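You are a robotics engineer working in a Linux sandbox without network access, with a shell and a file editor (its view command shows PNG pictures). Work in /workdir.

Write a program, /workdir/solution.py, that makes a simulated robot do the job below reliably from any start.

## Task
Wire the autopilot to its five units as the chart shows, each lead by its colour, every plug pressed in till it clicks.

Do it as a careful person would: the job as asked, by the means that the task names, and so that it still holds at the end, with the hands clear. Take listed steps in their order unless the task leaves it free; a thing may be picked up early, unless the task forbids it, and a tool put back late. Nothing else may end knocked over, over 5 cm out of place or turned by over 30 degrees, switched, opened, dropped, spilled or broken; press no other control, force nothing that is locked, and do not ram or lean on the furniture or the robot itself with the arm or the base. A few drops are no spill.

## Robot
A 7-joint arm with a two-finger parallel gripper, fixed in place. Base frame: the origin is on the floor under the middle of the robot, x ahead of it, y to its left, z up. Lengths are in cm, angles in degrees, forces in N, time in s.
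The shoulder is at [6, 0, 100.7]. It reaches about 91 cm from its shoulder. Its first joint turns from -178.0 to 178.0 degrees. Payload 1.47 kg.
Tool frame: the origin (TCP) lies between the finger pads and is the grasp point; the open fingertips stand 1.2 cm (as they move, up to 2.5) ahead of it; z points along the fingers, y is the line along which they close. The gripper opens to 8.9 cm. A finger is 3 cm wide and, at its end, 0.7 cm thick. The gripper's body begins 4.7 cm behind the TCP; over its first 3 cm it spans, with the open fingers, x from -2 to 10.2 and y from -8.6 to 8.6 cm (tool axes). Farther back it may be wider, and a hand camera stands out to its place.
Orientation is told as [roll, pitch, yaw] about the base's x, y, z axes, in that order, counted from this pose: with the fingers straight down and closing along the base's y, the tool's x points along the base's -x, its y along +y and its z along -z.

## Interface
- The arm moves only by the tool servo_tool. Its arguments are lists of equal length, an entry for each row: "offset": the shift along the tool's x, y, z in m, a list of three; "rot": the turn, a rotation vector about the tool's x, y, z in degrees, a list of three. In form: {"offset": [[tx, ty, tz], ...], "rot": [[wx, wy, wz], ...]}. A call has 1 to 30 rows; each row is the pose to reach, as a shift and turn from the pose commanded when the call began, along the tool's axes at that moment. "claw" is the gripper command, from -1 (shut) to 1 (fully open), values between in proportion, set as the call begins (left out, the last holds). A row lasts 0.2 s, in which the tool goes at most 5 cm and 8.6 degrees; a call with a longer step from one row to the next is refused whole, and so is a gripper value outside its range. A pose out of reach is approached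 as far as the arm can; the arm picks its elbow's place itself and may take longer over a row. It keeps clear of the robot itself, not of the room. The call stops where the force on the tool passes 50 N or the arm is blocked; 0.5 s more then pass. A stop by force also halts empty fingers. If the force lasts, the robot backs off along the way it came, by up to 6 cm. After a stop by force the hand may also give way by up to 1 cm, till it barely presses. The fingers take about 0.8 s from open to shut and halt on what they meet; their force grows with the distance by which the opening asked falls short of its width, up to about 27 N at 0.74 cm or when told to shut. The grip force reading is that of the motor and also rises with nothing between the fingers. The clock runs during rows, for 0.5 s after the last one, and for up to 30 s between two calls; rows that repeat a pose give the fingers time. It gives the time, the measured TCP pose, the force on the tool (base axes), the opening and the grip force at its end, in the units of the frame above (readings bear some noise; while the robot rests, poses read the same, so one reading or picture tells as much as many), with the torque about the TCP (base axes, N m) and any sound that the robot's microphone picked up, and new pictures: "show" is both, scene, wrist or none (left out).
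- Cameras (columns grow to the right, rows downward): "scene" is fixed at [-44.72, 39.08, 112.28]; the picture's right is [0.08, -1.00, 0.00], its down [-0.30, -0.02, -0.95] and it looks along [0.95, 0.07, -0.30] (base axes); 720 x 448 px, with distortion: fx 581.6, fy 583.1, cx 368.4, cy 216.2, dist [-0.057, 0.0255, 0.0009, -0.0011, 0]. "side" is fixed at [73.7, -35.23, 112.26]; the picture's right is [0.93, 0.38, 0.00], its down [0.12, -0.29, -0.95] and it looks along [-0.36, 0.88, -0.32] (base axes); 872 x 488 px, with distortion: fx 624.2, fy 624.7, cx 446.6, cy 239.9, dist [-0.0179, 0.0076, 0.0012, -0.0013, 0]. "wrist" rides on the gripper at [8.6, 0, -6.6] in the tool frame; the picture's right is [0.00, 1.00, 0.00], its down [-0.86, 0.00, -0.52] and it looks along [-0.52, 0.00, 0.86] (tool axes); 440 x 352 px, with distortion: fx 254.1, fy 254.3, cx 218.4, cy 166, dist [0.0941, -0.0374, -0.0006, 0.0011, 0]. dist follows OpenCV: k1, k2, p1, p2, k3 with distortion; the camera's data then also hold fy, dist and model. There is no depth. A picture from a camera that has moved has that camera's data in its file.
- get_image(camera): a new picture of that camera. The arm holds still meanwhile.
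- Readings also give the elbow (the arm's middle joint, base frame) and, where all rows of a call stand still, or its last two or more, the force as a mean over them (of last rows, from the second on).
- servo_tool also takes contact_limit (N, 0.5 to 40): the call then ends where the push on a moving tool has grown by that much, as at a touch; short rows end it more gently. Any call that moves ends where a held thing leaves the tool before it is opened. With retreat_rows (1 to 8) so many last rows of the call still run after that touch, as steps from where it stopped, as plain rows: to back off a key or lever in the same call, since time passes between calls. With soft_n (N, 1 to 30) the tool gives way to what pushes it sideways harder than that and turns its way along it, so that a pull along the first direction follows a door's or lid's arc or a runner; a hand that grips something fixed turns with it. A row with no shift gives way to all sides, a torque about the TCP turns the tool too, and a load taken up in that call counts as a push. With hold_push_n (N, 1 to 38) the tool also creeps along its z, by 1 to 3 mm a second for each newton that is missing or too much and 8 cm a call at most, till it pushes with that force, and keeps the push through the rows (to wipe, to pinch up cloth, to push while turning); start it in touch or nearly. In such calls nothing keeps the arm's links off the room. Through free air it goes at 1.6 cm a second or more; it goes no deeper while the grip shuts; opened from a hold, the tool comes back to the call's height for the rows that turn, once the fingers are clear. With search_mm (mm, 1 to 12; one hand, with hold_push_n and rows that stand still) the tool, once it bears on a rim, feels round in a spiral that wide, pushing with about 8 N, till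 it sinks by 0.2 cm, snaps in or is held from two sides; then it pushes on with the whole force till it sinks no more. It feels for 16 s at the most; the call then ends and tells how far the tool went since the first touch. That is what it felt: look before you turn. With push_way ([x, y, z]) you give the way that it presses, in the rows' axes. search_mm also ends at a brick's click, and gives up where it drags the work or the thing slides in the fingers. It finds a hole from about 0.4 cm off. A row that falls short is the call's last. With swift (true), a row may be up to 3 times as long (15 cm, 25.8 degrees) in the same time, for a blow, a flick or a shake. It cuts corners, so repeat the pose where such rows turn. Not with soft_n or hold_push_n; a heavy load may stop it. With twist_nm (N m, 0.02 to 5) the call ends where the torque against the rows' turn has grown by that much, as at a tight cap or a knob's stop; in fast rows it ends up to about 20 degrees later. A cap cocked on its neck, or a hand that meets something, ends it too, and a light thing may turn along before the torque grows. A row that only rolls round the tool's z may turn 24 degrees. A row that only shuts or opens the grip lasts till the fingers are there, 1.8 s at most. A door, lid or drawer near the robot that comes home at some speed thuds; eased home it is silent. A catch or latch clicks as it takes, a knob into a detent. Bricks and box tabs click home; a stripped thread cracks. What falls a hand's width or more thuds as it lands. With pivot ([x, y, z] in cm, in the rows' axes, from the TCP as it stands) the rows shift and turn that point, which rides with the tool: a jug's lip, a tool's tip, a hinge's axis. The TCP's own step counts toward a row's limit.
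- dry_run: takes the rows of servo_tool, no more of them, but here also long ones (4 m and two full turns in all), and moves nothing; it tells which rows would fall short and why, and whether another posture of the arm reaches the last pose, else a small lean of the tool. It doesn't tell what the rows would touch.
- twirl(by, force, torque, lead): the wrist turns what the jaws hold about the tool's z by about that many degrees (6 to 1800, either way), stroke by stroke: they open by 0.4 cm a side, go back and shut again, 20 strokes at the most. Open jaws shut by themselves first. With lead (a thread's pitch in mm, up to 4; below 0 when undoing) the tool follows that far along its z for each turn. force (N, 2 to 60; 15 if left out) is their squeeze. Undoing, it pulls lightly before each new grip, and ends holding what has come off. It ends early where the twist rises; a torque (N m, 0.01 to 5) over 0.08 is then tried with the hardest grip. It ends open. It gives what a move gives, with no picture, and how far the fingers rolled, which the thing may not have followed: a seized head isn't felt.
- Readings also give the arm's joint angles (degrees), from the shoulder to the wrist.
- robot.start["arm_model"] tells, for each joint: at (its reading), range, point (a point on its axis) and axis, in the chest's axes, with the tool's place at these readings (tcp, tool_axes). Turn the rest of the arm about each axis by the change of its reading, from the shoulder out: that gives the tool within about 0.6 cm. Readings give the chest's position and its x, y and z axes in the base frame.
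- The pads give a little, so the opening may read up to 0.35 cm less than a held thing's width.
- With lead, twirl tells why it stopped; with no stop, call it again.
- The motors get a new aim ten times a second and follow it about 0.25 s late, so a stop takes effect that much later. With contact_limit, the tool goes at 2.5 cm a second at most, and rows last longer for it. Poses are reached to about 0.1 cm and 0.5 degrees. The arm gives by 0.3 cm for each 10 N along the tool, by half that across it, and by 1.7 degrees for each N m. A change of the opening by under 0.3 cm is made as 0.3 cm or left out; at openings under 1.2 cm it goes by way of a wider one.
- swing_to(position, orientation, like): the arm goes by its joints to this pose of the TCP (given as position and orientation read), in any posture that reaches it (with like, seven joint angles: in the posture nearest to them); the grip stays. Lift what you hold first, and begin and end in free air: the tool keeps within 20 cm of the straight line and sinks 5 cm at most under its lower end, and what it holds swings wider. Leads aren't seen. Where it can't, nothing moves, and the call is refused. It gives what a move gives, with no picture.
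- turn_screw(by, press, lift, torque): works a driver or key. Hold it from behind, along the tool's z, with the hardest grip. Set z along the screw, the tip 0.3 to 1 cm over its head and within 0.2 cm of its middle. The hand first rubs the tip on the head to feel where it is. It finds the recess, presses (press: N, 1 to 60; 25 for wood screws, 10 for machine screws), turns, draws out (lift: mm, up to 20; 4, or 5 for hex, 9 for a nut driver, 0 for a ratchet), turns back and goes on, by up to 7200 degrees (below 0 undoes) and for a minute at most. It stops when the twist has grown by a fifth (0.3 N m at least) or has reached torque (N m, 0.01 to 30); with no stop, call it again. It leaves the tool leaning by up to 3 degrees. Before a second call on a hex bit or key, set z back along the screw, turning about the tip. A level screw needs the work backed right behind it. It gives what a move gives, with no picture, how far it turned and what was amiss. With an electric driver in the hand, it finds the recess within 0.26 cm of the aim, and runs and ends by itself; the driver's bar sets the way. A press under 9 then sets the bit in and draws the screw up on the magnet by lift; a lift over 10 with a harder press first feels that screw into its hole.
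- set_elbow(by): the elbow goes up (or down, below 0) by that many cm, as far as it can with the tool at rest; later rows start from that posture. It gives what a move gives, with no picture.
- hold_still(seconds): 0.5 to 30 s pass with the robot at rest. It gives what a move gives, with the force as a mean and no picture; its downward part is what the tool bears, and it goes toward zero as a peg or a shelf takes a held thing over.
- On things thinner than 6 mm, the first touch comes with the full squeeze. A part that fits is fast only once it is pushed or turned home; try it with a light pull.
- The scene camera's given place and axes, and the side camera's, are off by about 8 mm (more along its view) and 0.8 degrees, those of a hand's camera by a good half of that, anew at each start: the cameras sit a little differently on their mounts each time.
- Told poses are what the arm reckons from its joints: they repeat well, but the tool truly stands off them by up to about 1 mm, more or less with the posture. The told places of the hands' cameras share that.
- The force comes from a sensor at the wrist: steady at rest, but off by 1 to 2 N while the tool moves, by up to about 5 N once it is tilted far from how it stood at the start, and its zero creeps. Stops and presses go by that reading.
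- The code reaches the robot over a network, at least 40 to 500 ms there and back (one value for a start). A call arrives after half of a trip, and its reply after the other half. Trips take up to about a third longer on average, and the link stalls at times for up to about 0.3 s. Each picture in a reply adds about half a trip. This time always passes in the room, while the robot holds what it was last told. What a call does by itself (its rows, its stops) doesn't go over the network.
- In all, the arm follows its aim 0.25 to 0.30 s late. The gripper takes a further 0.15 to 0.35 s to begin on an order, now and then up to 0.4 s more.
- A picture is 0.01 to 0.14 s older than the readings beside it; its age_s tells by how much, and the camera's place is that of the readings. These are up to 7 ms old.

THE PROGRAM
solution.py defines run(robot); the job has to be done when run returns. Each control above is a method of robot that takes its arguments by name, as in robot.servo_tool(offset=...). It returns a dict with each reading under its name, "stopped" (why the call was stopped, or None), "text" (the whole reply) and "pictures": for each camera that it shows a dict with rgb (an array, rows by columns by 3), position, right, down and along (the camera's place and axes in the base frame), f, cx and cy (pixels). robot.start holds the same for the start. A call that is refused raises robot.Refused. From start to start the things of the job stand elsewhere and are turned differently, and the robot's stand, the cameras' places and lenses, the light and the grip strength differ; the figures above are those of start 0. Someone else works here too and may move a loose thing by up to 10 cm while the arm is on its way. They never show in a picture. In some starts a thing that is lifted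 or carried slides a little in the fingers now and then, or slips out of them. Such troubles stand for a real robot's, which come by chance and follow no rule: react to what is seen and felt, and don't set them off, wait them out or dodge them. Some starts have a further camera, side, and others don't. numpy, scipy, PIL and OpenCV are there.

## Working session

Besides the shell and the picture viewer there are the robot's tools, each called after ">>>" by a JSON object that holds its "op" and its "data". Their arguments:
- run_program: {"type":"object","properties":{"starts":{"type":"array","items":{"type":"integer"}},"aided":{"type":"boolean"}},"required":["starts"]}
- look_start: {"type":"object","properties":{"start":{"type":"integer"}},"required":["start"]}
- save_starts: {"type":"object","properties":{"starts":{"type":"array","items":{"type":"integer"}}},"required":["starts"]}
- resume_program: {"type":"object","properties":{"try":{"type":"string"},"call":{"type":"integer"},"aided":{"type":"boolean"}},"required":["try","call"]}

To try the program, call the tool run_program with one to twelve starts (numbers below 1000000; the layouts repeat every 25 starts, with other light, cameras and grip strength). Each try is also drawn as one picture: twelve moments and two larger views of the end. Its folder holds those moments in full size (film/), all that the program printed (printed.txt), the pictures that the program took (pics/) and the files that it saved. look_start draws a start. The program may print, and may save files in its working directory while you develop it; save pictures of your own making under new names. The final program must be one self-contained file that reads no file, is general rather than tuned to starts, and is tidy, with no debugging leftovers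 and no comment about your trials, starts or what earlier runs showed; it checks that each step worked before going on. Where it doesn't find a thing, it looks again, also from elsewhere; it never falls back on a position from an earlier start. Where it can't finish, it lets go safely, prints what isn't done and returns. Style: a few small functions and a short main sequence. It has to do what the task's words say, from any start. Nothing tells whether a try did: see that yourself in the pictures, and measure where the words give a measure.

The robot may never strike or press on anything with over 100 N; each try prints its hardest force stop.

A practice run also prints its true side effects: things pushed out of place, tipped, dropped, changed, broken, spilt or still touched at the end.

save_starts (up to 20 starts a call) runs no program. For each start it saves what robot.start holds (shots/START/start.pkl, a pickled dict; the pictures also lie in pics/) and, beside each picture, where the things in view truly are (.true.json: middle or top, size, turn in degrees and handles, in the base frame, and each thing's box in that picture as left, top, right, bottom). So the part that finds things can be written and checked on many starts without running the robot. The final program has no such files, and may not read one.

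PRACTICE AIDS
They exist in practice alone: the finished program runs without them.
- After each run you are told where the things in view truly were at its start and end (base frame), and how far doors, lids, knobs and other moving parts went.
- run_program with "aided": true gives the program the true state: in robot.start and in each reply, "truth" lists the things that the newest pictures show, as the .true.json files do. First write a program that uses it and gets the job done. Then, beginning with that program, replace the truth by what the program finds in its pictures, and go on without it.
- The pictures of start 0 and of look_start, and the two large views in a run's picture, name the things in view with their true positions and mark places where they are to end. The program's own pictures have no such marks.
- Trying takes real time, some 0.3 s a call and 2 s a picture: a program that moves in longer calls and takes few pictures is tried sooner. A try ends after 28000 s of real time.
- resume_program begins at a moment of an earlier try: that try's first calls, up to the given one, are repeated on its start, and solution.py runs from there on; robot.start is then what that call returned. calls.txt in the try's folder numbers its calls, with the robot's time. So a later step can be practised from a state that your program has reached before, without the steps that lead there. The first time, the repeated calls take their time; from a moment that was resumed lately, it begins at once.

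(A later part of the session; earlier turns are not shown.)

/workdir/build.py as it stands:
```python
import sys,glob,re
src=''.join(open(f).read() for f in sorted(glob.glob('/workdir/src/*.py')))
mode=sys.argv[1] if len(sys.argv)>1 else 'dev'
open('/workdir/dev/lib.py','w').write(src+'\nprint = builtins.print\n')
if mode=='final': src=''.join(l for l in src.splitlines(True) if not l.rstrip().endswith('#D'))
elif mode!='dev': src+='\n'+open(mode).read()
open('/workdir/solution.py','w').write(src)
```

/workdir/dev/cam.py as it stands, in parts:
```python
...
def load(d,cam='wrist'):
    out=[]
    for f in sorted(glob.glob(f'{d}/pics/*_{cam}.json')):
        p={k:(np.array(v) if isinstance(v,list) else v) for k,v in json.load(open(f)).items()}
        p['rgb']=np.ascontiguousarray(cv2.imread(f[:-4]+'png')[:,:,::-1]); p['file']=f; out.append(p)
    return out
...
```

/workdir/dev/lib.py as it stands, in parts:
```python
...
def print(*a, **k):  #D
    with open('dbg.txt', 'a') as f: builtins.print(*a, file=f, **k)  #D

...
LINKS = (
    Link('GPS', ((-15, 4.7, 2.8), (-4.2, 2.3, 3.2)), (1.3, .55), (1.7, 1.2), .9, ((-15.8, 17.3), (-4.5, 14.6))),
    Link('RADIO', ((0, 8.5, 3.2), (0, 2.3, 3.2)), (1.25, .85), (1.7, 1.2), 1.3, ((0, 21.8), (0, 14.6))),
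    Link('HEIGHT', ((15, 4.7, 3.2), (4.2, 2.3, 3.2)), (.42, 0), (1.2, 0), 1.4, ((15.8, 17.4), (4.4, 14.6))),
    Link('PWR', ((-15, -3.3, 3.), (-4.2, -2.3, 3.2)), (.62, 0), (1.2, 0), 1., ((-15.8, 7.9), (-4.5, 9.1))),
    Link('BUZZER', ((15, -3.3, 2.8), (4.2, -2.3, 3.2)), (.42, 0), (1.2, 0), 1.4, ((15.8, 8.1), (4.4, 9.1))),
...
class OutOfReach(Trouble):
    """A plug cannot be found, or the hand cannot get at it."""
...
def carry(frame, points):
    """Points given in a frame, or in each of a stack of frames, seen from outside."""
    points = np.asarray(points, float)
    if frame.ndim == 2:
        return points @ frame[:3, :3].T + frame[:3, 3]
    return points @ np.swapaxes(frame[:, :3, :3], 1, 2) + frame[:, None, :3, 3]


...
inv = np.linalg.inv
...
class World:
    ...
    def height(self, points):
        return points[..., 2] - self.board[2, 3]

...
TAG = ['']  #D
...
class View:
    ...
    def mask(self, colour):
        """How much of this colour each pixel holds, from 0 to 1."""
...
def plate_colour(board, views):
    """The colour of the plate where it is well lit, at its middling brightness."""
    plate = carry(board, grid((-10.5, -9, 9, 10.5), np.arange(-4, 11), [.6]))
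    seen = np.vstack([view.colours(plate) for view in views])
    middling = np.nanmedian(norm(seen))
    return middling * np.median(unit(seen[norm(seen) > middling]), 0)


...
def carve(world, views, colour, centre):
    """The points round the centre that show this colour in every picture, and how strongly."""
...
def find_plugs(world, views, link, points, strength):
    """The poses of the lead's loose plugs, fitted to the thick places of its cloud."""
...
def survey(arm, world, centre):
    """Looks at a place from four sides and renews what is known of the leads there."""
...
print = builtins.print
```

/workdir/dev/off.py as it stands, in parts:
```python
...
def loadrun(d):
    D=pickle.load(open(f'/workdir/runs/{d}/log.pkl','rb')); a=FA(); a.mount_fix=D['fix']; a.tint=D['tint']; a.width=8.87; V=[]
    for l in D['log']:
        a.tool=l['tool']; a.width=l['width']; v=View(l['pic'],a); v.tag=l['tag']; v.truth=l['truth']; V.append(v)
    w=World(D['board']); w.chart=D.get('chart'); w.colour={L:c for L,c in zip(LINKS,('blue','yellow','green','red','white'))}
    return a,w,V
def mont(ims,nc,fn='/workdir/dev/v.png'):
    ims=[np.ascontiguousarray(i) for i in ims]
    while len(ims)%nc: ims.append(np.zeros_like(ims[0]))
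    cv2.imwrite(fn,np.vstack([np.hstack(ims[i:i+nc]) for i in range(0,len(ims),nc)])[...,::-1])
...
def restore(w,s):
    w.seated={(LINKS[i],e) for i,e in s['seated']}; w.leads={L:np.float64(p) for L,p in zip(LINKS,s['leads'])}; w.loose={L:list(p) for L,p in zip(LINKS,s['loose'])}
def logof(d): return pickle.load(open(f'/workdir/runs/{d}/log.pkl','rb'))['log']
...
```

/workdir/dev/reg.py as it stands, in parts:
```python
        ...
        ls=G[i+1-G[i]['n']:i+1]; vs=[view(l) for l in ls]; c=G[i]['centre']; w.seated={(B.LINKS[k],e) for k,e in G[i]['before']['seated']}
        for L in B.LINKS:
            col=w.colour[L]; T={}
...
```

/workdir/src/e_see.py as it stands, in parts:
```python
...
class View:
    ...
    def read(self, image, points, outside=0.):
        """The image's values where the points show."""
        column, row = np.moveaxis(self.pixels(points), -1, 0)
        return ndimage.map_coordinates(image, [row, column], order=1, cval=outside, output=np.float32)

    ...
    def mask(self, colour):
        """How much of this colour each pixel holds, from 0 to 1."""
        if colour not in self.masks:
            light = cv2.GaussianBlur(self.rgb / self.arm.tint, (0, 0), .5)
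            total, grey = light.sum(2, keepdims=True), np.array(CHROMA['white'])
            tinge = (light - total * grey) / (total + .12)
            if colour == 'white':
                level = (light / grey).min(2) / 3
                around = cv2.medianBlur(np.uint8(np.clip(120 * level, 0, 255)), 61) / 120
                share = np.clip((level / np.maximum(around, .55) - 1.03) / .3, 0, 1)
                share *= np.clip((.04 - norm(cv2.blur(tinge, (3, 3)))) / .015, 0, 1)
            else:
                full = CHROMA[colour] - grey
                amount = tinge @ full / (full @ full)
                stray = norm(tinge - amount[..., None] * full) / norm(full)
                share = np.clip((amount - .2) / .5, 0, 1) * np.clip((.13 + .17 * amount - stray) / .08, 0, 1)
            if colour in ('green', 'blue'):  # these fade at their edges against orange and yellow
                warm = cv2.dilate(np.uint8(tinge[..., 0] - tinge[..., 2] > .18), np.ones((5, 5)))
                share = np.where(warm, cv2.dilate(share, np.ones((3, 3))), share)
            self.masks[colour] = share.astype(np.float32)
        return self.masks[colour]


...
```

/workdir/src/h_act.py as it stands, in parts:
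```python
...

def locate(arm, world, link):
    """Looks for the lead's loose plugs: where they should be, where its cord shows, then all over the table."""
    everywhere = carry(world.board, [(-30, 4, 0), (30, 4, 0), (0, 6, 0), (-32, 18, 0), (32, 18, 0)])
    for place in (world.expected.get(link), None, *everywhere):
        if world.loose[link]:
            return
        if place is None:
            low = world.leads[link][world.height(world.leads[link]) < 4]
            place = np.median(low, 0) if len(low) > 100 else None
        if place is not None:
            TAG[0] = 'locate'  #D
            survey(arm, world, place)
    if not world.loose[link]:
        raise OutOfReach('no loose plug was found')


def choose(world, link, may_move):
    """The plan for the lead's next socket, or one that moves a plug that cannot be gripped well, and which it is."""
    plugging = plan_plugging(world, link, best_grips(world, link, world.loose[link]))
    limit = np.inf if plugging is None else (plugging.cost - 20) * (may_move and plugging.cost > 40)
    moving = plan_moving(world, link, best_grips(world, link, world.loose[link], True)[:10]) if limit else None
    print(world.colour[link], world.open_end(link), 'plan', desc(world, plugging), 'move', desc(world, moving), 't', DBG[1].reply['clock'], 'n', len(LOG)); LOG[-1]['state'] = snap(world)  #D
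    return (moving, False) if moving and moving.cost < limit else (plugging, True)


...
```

```bash
cd /workdir && python3 - <<'EOF'
import re
p='src/e_see.py'; s=open(p).read()
s=s.replace("""                share = np.clip((amount - .2) / .5, 0, 1) * np.clip((.13 + .17 * amount - stray) / .08, 0, 1)
""","""                slack = .17 * amount + (.07 if colour == 'yellow' else .13)  # yellow lies close to orange
                share = np.clip((amount - .2) / .5, 0, 1) * np.clip((slack - stray) / .08, 0, 1)
""")
open(p,'w').write(s)
EOF
cp dev/reg_lib.pkl dev/reg_prev.pkl; python3 build.py; cd dev; sed -i 's/for L in B.LINKS:/for L in [B.LINKS[int(k)] for k in __import__("os").environ.get("LK","01234")]:/; s/^for col in (.blue.,.yellow.,.green.,.red.,.white.):/for col in sorted({x[2] for x in out}):/' reg.py; python3 - <<'EOF'
import pickle,numpy as np
out=pickle.load(open('reg_prev.pkl','rb'))
col='yellow'
o=[x for x in out if x[2]==col]; e=np.array(sum((x[3] for x in o),[])); n=np.array([x[5] for x in o])
print(col,'true',len(e),'missed',(e>1.5).sum(),'err',np.percentile(e[e<1.5],[50,90,98]).round(2),'false',sum(x[4] for x in o),'cloud',np.percentile(n,[50,80,95,100]).astype(int),'raw',np.percentile([x[6] for x in o],[50,80,95,100]).astype(int))
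EOF
time LK=1 python3 reg.py lib 3 046 045
```

```text
yellow true 21 missed 0 err [0.14 0.24 0.27] false 0 cloud [ 168  893 1189 7867] raw [ 730 1786 5066 7821]
yellow true 33 missed 3 err [0.13 0.25 0.28] false 0 cloud [ 311  902 1122 2554] raw [ 350  887 2255 3071]
real	2m9.403s
user	3m53.946s
sys	0m1.557s
```

```bash
cd /workdir/dev; python3 - <<'EOF'
import pickle,numpy as np
out=pickle.load(open('reg_lib.pkl','rb'))
for x in out:
    if any(e>1.5 for e in x[3]) or x[6]>1500: print(x[0],x[1],np.round(x[3],2),x[4:])
EOF
```

```text
045_start200 36 [0.28] (np.int64(0), 1260, 1866)
045_start202 23 [0.21 0.25] (np.int64(0), 1109, 2492)
045_start205 40 [0.09] (np.int64(0), 1027, 1856)
045_start207 17 [0.08 0.12] (np.int64(0), 864, 2270)
045_start208 23 [0.14 0.17] (np.int64(0), 1174, 2730)
045_start209 30 [0.11] (np.int64(0), 1132, 1612)
045_start210 31 [0.04] (np.int64(0), 983, 2243)
045_start211 17 [0.02 0.02] (np.int64(0), 576, 1983)
045_start212 24 [0.06] (np.int64(0), 986, 1538)
045_start218 23 [9 9] (0, 2554, 2554)
045_start218 37 [2.25 0.13] (np.int64(0), 1614, 2589)
046_start228 24 [0.07] (np.int64(0), 1011, 1516)
046_start238 24 [0.25] (np.int64(0), 988, 1813)
046_start241 17 [0.18] (np.int64(0), 847, 1553)
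046_start244 17 [0.06 0.12] (np.int64(0), 1027, 2445)
046_start245 23 [0.15 0.06] (np.int64(0), 1405, 3071)
046_start246 127 [] (np.int64(0), 258, 1822)
046_start246 152 [0.27 0.27] (np.int64(0), 873, 2384)
046_start249 30 [0.16] (np.int64(0), 1129, 1684)
```

```bash
cd /workdir/dev; cat > t51.py <<'EOF'
from off import *
import sys,lib
d,i=sys.argv[1],int(sys.argv[2])
a,w,V=loadrun(d); G=logof(d); a.tint=plate_colour(w.board,[v for v in V if v.tag==''][1:-1])
vs=V[i+1-G[i]['n']:i+1]; restore(w,G[i]['before']); L=LINKS[int(sys.argv[3])]; col=w.colour[L]
P,s=carve(w,vs,col,G[i]['centre']); F=find_plugs(w,vs,L,P,s)
print([(round(f[2],2),carry(inv(w.board),f[3][:3,3]).round(1)) for f in lib.FITS])
T=[t for t in G[i]['truth'] if t['name']==col+' plug']
print([(carry(inv(w.board),t['centre']).round(1),t['tilt']) for t in T])
ims=[]
for v in vs: ims+=[v.rgb]
for v in vs: ims+=[np.repeat(v.mask(col)[...,None]*255,3,2).astype(np.uint8)]
mont(ims,len(vs))
EOF
python3 t51.py 045_start218 23 1
```

```text
[(np.float32(0.32), array([-25.2,  16. ,   0.8])), (np.float32(0.39), array([-25.9,  16.6,   0.4])), (np.float32(0.27), array([-25.5,  16.3,   0.8])), (np.float32(0.25), array([-25.5,  16.3,   0.8]))]
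[(array([-24.3,  13.9,   0.6]), 90), (array([-24.7,  16.1,   0.6]), 90)]
```

View /workdir/dev/v.png

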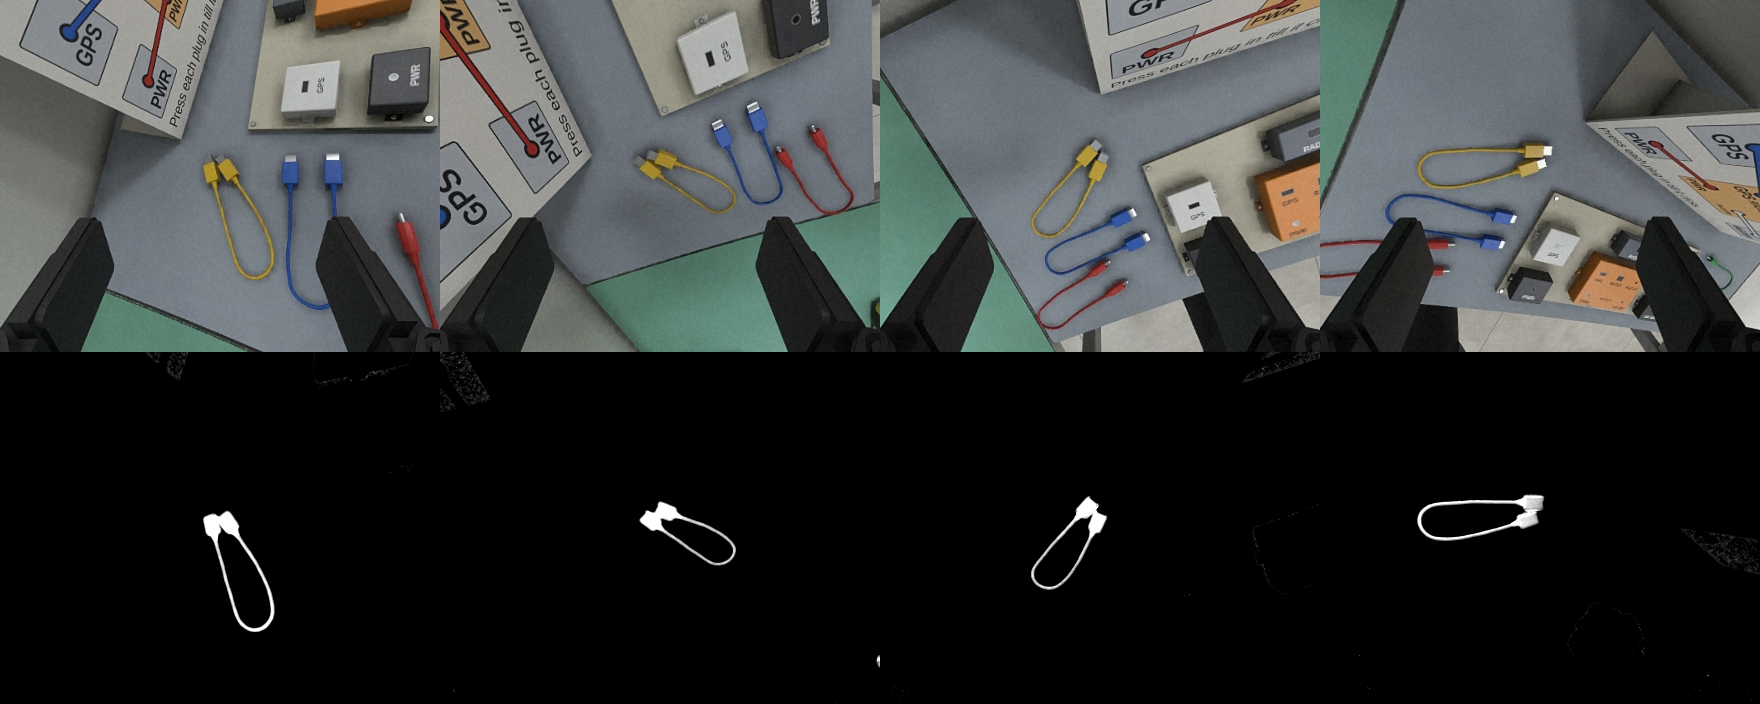

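```bash
cd /workdir; head -22 runs/045_start218/dbg.txt | cut -c1-220; grep -n "plan\|TROUBLE" runs/046_start241/dbg.txt | cut -c1-230 | head -40
```

```text
board 8 0.1 [142.93 138.64 124.57] [45.59 27.23 73.01]
yellow 0 plan none move c4 g1 a0B b-1 w1.7 at[-27  13] y-29 dip-0 roll0 rest[-25  15] y51 t 93.8 n 18
   ready 0.97 1.0 [-0.    0.03  0.07] true[-0.01  0.02  0.06] tilt 90 vs 90
   grip 1.72 [-0.    0.02 -0.06] true[-0.01 -0.01  0.06] tilt 90 vs 90
   put c4 g1 a-0B b-1 w1.7 at[-27  12] y-29 dip-0 roll0 rest[-24  15] y51
yellow 0 plan c56 g38 a55B b1 w1.7 at[-24  16] y20 dip-0 roll0 rest[-2  0] y84 move c34 g32 a-20B b1 w1.7 at[-24  16] y20 dip-0 roll0 rest[-22  14] y50 t 278.7 n 32
   ready 0.96 0.94 [-0.   -0.22  0.01] true[-0.01  0.05  0.05] tilt 90 vs 90
   blocked [ 0.03 -0.01 -0.98] [-0.3, -1.1, 0.7] None
  TROUBLE something is in the way of the fingers t 325.1
yellow 0 plan c50 g33 a55B b1 w1.7 at[-24  16] y22 dip-0 roll0 rest[-2  0] y-36 move none t 361.7 n 38
   ready 0.95 0.98 [ 0.   -0.13 -0.01] true[-0.01  0.07  0.12] tilt 90 vs 90
   grip 1.72 [ 0.03  0.01 -0.01] true[-0.01  0.05  0.12] tilt 90 vs 90
   then c51 g33 a55B b1 w1.7 at[-24  16] y24 dip-0 roll0 rest[-2  0] y98
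   hover 1.72 true[-0.   -0.04  0.04] tilt 1 vs 0
   felt [ 0.07 -0.71]
   press 22 True [-0.06 -0.09 -0.65] 0.13
yellow 1 plan c7 g3 a28A b-1 w1.2 at[-3  0] y-78 dip0 roll0 move none t 491.1 n 45
   ready 0.88 0.98 [ 0.   -0.03 -0.23] true[0.04 0.07 0.4 ] tilt 90 vs 90
   grip 1.19 [-0.07  0.04 -0.02] true[ 0.04 -0.03  0.43] tilt 90 vs 90
   then c7 g3 a28A b-1 w1.2 at[-3  0] y-79 dip-0 roll0
   wind 95.0 [43. 90.] 20.0
   hover 1.19 true[0.04 0.02 0.37] tilt 1 vs 0
2:yellow 0 plan c37 g18 a50B b-1 w1.7 at[-17  17] y8 dip-0 roll0 rest[0 0] y-148 move none t 89.8 n 18
9:yellow 1 plan c19 g8 a14A b1 w1.7 at[0 2] y-114 dip-0 roll0 move none t 205.5 n 25
17:  TROUBLE the plug did not click t 365.9
20:yellow 1 plan c24 g11 a14A b1 w1.7 at[1 0] y-110 dip0 roll0 move none t 414.9 n 33
28:blue 0 plan c11 g3 a60B b1 w1.7 at[-27   6] y2 dip-0 roll0 rest[-31  14] y71 move none t 520.5 n 40
35:blue 1 plan c13 g8 a60B b-1 w1.7 at[-29  13] y175 dip0 roll-0 move none t 631.2 n 47
43:green 0 plan none move c8 g1 a0A b-1 w1.2 at[24  8] y-160 dip-0 roll-0 rest[24  4] y120 t 732.3 n 54
47:green 0 plan c15 g10 a35A b-1 w1.2 at[24  4] y147 dip17 roll-0 rest[31 14] y133 move none t 958.3 n 84
50:  TROUBLE something is in the way of the fingers t 987.8
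51:green 0 plan c17 g10 a60B b-1 w1.2 at[24  4] y147 dip17 roll-0 rest[34  5] y36 move none t 1158.4 n 114
54:  TROUBLE something is in the way of the fingers t 1179.1
55:green 0 plan c31 g22 a60B b-1 w1.2 at[24  3] y143 dip0 roll-0 rest[34  5] y104 move none t 1235.9 n 124
58:  TROUBLE something is in the way of the fingers t 1259.4
59:green 0 plan c27 g14 a43A b1 w1.2 at[25  5] y109 dip11 roll-0 rest[31 14] y3 move none t 1448.7 n 154
62:  TROUBLE the grip missed the plug t 1486.8
63:green 0 plan c20 g15 a19A b-1 w1.2 at[25  5] y142 dip0 roll-0 rest[34  5] y43 move none t 1520.0 n 160
66:  TROUBLE something is in the way of the fingers t 1545.4
67:green 0 plan c24 g15 a60B b-1 w1.2 at[25  5] y140 dip0 roll-0 rest[34  5] y74 move none t 1577.2 n 166
71:  TROUBLE the grip missed the plug t 1610.0
72:green 0 plan c16 g10 a19A b-1 w1.2 at[24  5] y155 dip11 roll-0 rest[31  7] y66 move none t 1644.6 n 172
75:  TROUBLE something is in the way of the fingers t 1675.0
76:green 0 plan c27 g21 a19A b-1 w1.2 at[24  5] y155 dip0 roll-0 rest[31 14] y43 move none t 1710.5 n 178
79:  TROUBLE something is in the way of the fingers t 1735.2
80:red 0 plan c6 g0 a14A b1 w1.2 at[-26  -3] y-8 dip-0 roll0 rest[-31   6] y-173 move none t 1751.3 n 180
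87:red 1 plan c7 g0 a45B b-1 w1.2 at[-28   6] y-180 dip18 roll-0 move none t 1849.5 n 187
95:white 0 plan c6 g0 a14A b-1 w1.2 at[25 -2] y-180 dip0 roll-0 rest[21 15] y-9 move none t 1947.3 n 194
102:white 1 plan c25 g5 a45B b-0 w1.2 at[24 17] y56 dip0 roll-0 move none t 2046.5 n 201
112:green 0 plan none move c27 g0 a-0A b-1 w1.2 at[25  5] y-132 dip17 roll0 rest[24 -3] y-52 t 2253.2 n 222
116:green 0 plan c14 g7 a28A b-1 w1.2 at[24 -3] y-65 dip-0 roll0 rest[30 -1] y-178 move none t 2326.4 n 228
123:green 1 plan none move c4 g0 a0B b1 w1.2 at[23  3] y-40 dip-0 roll0 rest[33 -2] y-20 t 2436.1 n 235
128:green 1 plan c13 g4 a55B b1 w1.2 at[31 -2] y-40 dip-0 roll0 move none t 2505.3 n 241
```

```bash
cd /workdir; python3 - <<'EOF'
p='src/h_act.py'; s=open(p).read()
old=s[s.index("def locate("):s.index("def choose(")]
new='''def locate(arm, world, link):
    """Looks for the lead's loose plugs: where they should be, where its cloud is thickest, then all over the table."""
    everywhere = carry(world.board, [(-30, 4, 0), (30, 4, 0), (0, 6, 0), (-32, 18, 0), (32, 18, 0)])
    for place in (world.expected.get(link), None, *everywhere):
        if world.loose[link]:
            return
        low = world.leads[link][world.height(world.leads[link]) < 4]
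        if place is None and len(low) > 100:
            place = world.expected[link] = low[cKDTree(low).query_ball_point(low, 1, return_length=True).argmax()]
        if place is not None:
            TAG[0] = 'locate'  #D
            survey(arm, world, place)
    if not world.loose[link]:
        raise OutOfReach('no loose plug was found')


'''
s=s.replace(old,new); open(p,'w').write(s)
EOF
python3 dev/mk.py 046_start241 114 'print(try_once(arm, world, green, tease_apart))
connect(arm, world, green)'
```

```text
call 633 1158.7 s get_image
```

>>> {"op": "resume_program", "data": {"try": "046_start241", "call": 633, "aided": true}}

```text
start 241: the program ran to its end; ended at 1428 s after 134 calls; force stops 0; side effects: none; picture: runs/047_start241/film.png
truly, at the start (base frame, cm): red lead middle [20.6, 45.8, 73.3]; red plug middle [24.3, 37.6, 73.6], turned -142.0 degrees; red plug middle [27.8, 40.3, 73.6], turned -142.0 degrees; blue lead middle [26.1, 51.8, 73.3]; blue plug middle [30.9, 44.2, 73.6], turned -133.0 degrees; blue plug middle [33.9, 47.4, 73.6], turned -133.0 degrees; yellow lead middle [42.4, 55.1, 73.3]; yellow plug middle [48.1, 47.9, 73.6], turned -127.0 degrees; yellow plug middle [50.8, 51.4, 73.6], turned -127.0 degrees; green lead middle [79.7, 6.3, 73.3]; green plug middle [70.7, 8.2, 73.6], turned 65.0 degrees; green plug middle [72.6, 12.1, 73.6], turned 65.0 degrees; white lead middle [70.1, -4.2, 73.3]; white plug middle [62.4, 0.8, 73.6], turned 44.0 degrees; white plug middle [65.6, 3.8, 73.6], turned 44.0 degrees; wiring chart middle [73.1, 38.5, 87.5], turned -44.0 degrees
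truly, at the end (base frame, cm): red lead middle [20.6, 45.8, 73.3]; red plug middle [24.3, 37.6, 73.6], turned -142.0 degrees; red plug middle [27.8, 40.3, 73.6], turned -142.0 degrees; blue lead middle [48.0, 33.9, 80.5]; blue plug middle [47.7, 28.2, 77.1], turned 135.0 degrees; blue plug middle [41.8, 37.5, 76.7], turned 135.0 degrees; yellow lead middle [55.9, 28.3, 84.0]; yellow plug middle [55.1, 29.6, 76.9], turned 135.0 degrees; yellow plug middle [50.7, 25.2, 76.9], turned 135.0 degrees; green lead middle [56.1, 21.3, 80.6]; green plug middle [53.7, 22.3, 76.8], turned 173.0 degrees; green plug middle [63.0, 16.3, 76.8], turned 171.0 degrees; white lead middle [73.3, 2.4, 73.3]; white plug middle [62.6, 1.2, 73.6], turned 91.0 degrees; white plug middle [67.0, 7.0, 73.6], turned 84.0 degrees; wiring chart middle [73.1, 38.5, 87.5], turned -44.0 degrees
```

```bash
cd /workdir; cat runs/047_start241/dbg.txt | cut -c1-200; cd dev; python3 - <<'EOF'
from off import *
a,w,V=loadrun('047_start241')
print([(i,v.tag) for i,v in enumerate(V)][:14])
mont([v.rgb for v in V[1:9]],4)
EOF
```

```text
  TEASE c5 g1 a20B b-1 w1.2 at[31 -2] y131 dip0 roll-0 rest[31  6] y76 1
   pinch 0.25
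0
green 0 plan c9 g3 a19A b-1 w1.2 at[21  7] y170 dip-0 roll-0 rest[31 14] y33 move none t 1223.5 n 6
   ready 0.92 0.98 [ 0.   -0.02 -0.23] true[-0.02  0.07  0.22] tilt 90 vs 90
   grip 1.12 [ 0.03  0.03 -0.04] true[-0.02 -0.06  0.2 ] tilt 90 vs 90
   then c8 g3 a19A b-1 w1.2 at[21  7] y171 dip-0 roll-0 rest[31 14] y84
   hover 1.12 true[-0.03 -0.04  0.23] tilt 1 vs 0
   felt [ 0.18 -0.63]
   press 22 True [-0.13 -0.13 -0.83] 0.24
green 1 plan c12 g7 a55B b1 w1.2 at[33 14] y4 dip-0 roll0 move none t 1329.3 n 13
   ready 0.98 0.99 [ 0.   -0.02  0.  ] true[-0.02 -0.06  0.15] tilt 90 vs 90
   grip 1.12 [-0.04 -0.04 -0.03] true[-0.02 -0.02  0.15] tilt 90 vs 90
   then c10 g7 a55B b1 w1.2 at[33 15] y4 dip-0 roll0
   wind 92.0 [-29.  92.] 19.0
   hover 1.12 true[-0.12 -0.05  0.13] tilt 0 vs 0
   felt [ 0.1 -0.7]
   press 22 True [-0.1  -0.15 -0.92] 0.32
[(0, 'pinch'), (1, 'pinch'), (2, 'locate'), (3, 'locate'), (4, 'locate'), (5, 'locate'), (6, 'ready'), (7, 'grip'), (8, 'hover'), (9, 'locate'), (10, 'locate'), (11, 'locate'), (12, 'locate'), (13, 'ready')]
```

View /workdir/dev/v.png

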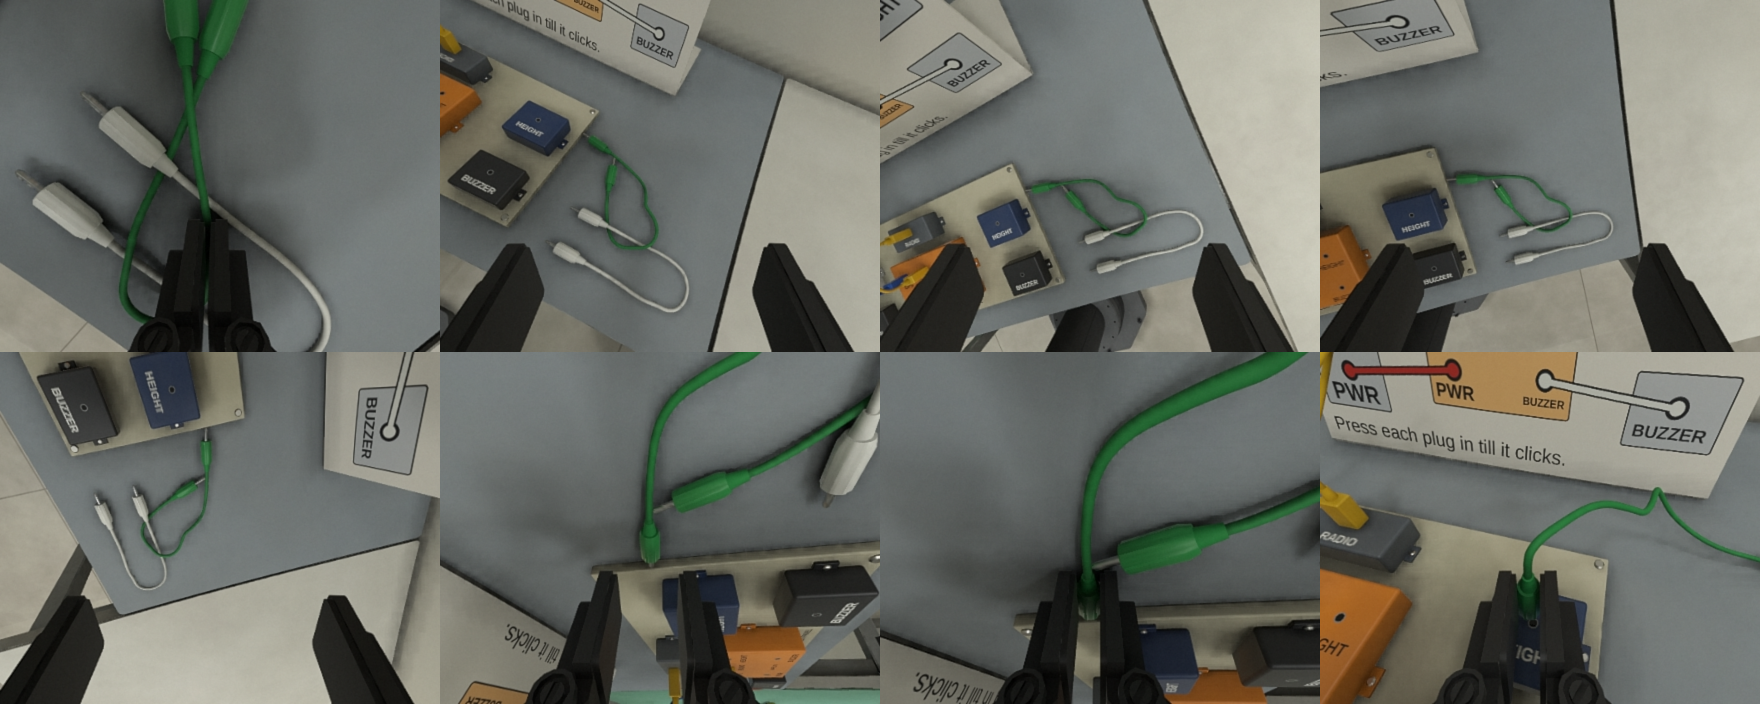

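```bash
cd /workdir; python3 build.py; cp -r src src_bak_1245
```

```text
(no output)
```

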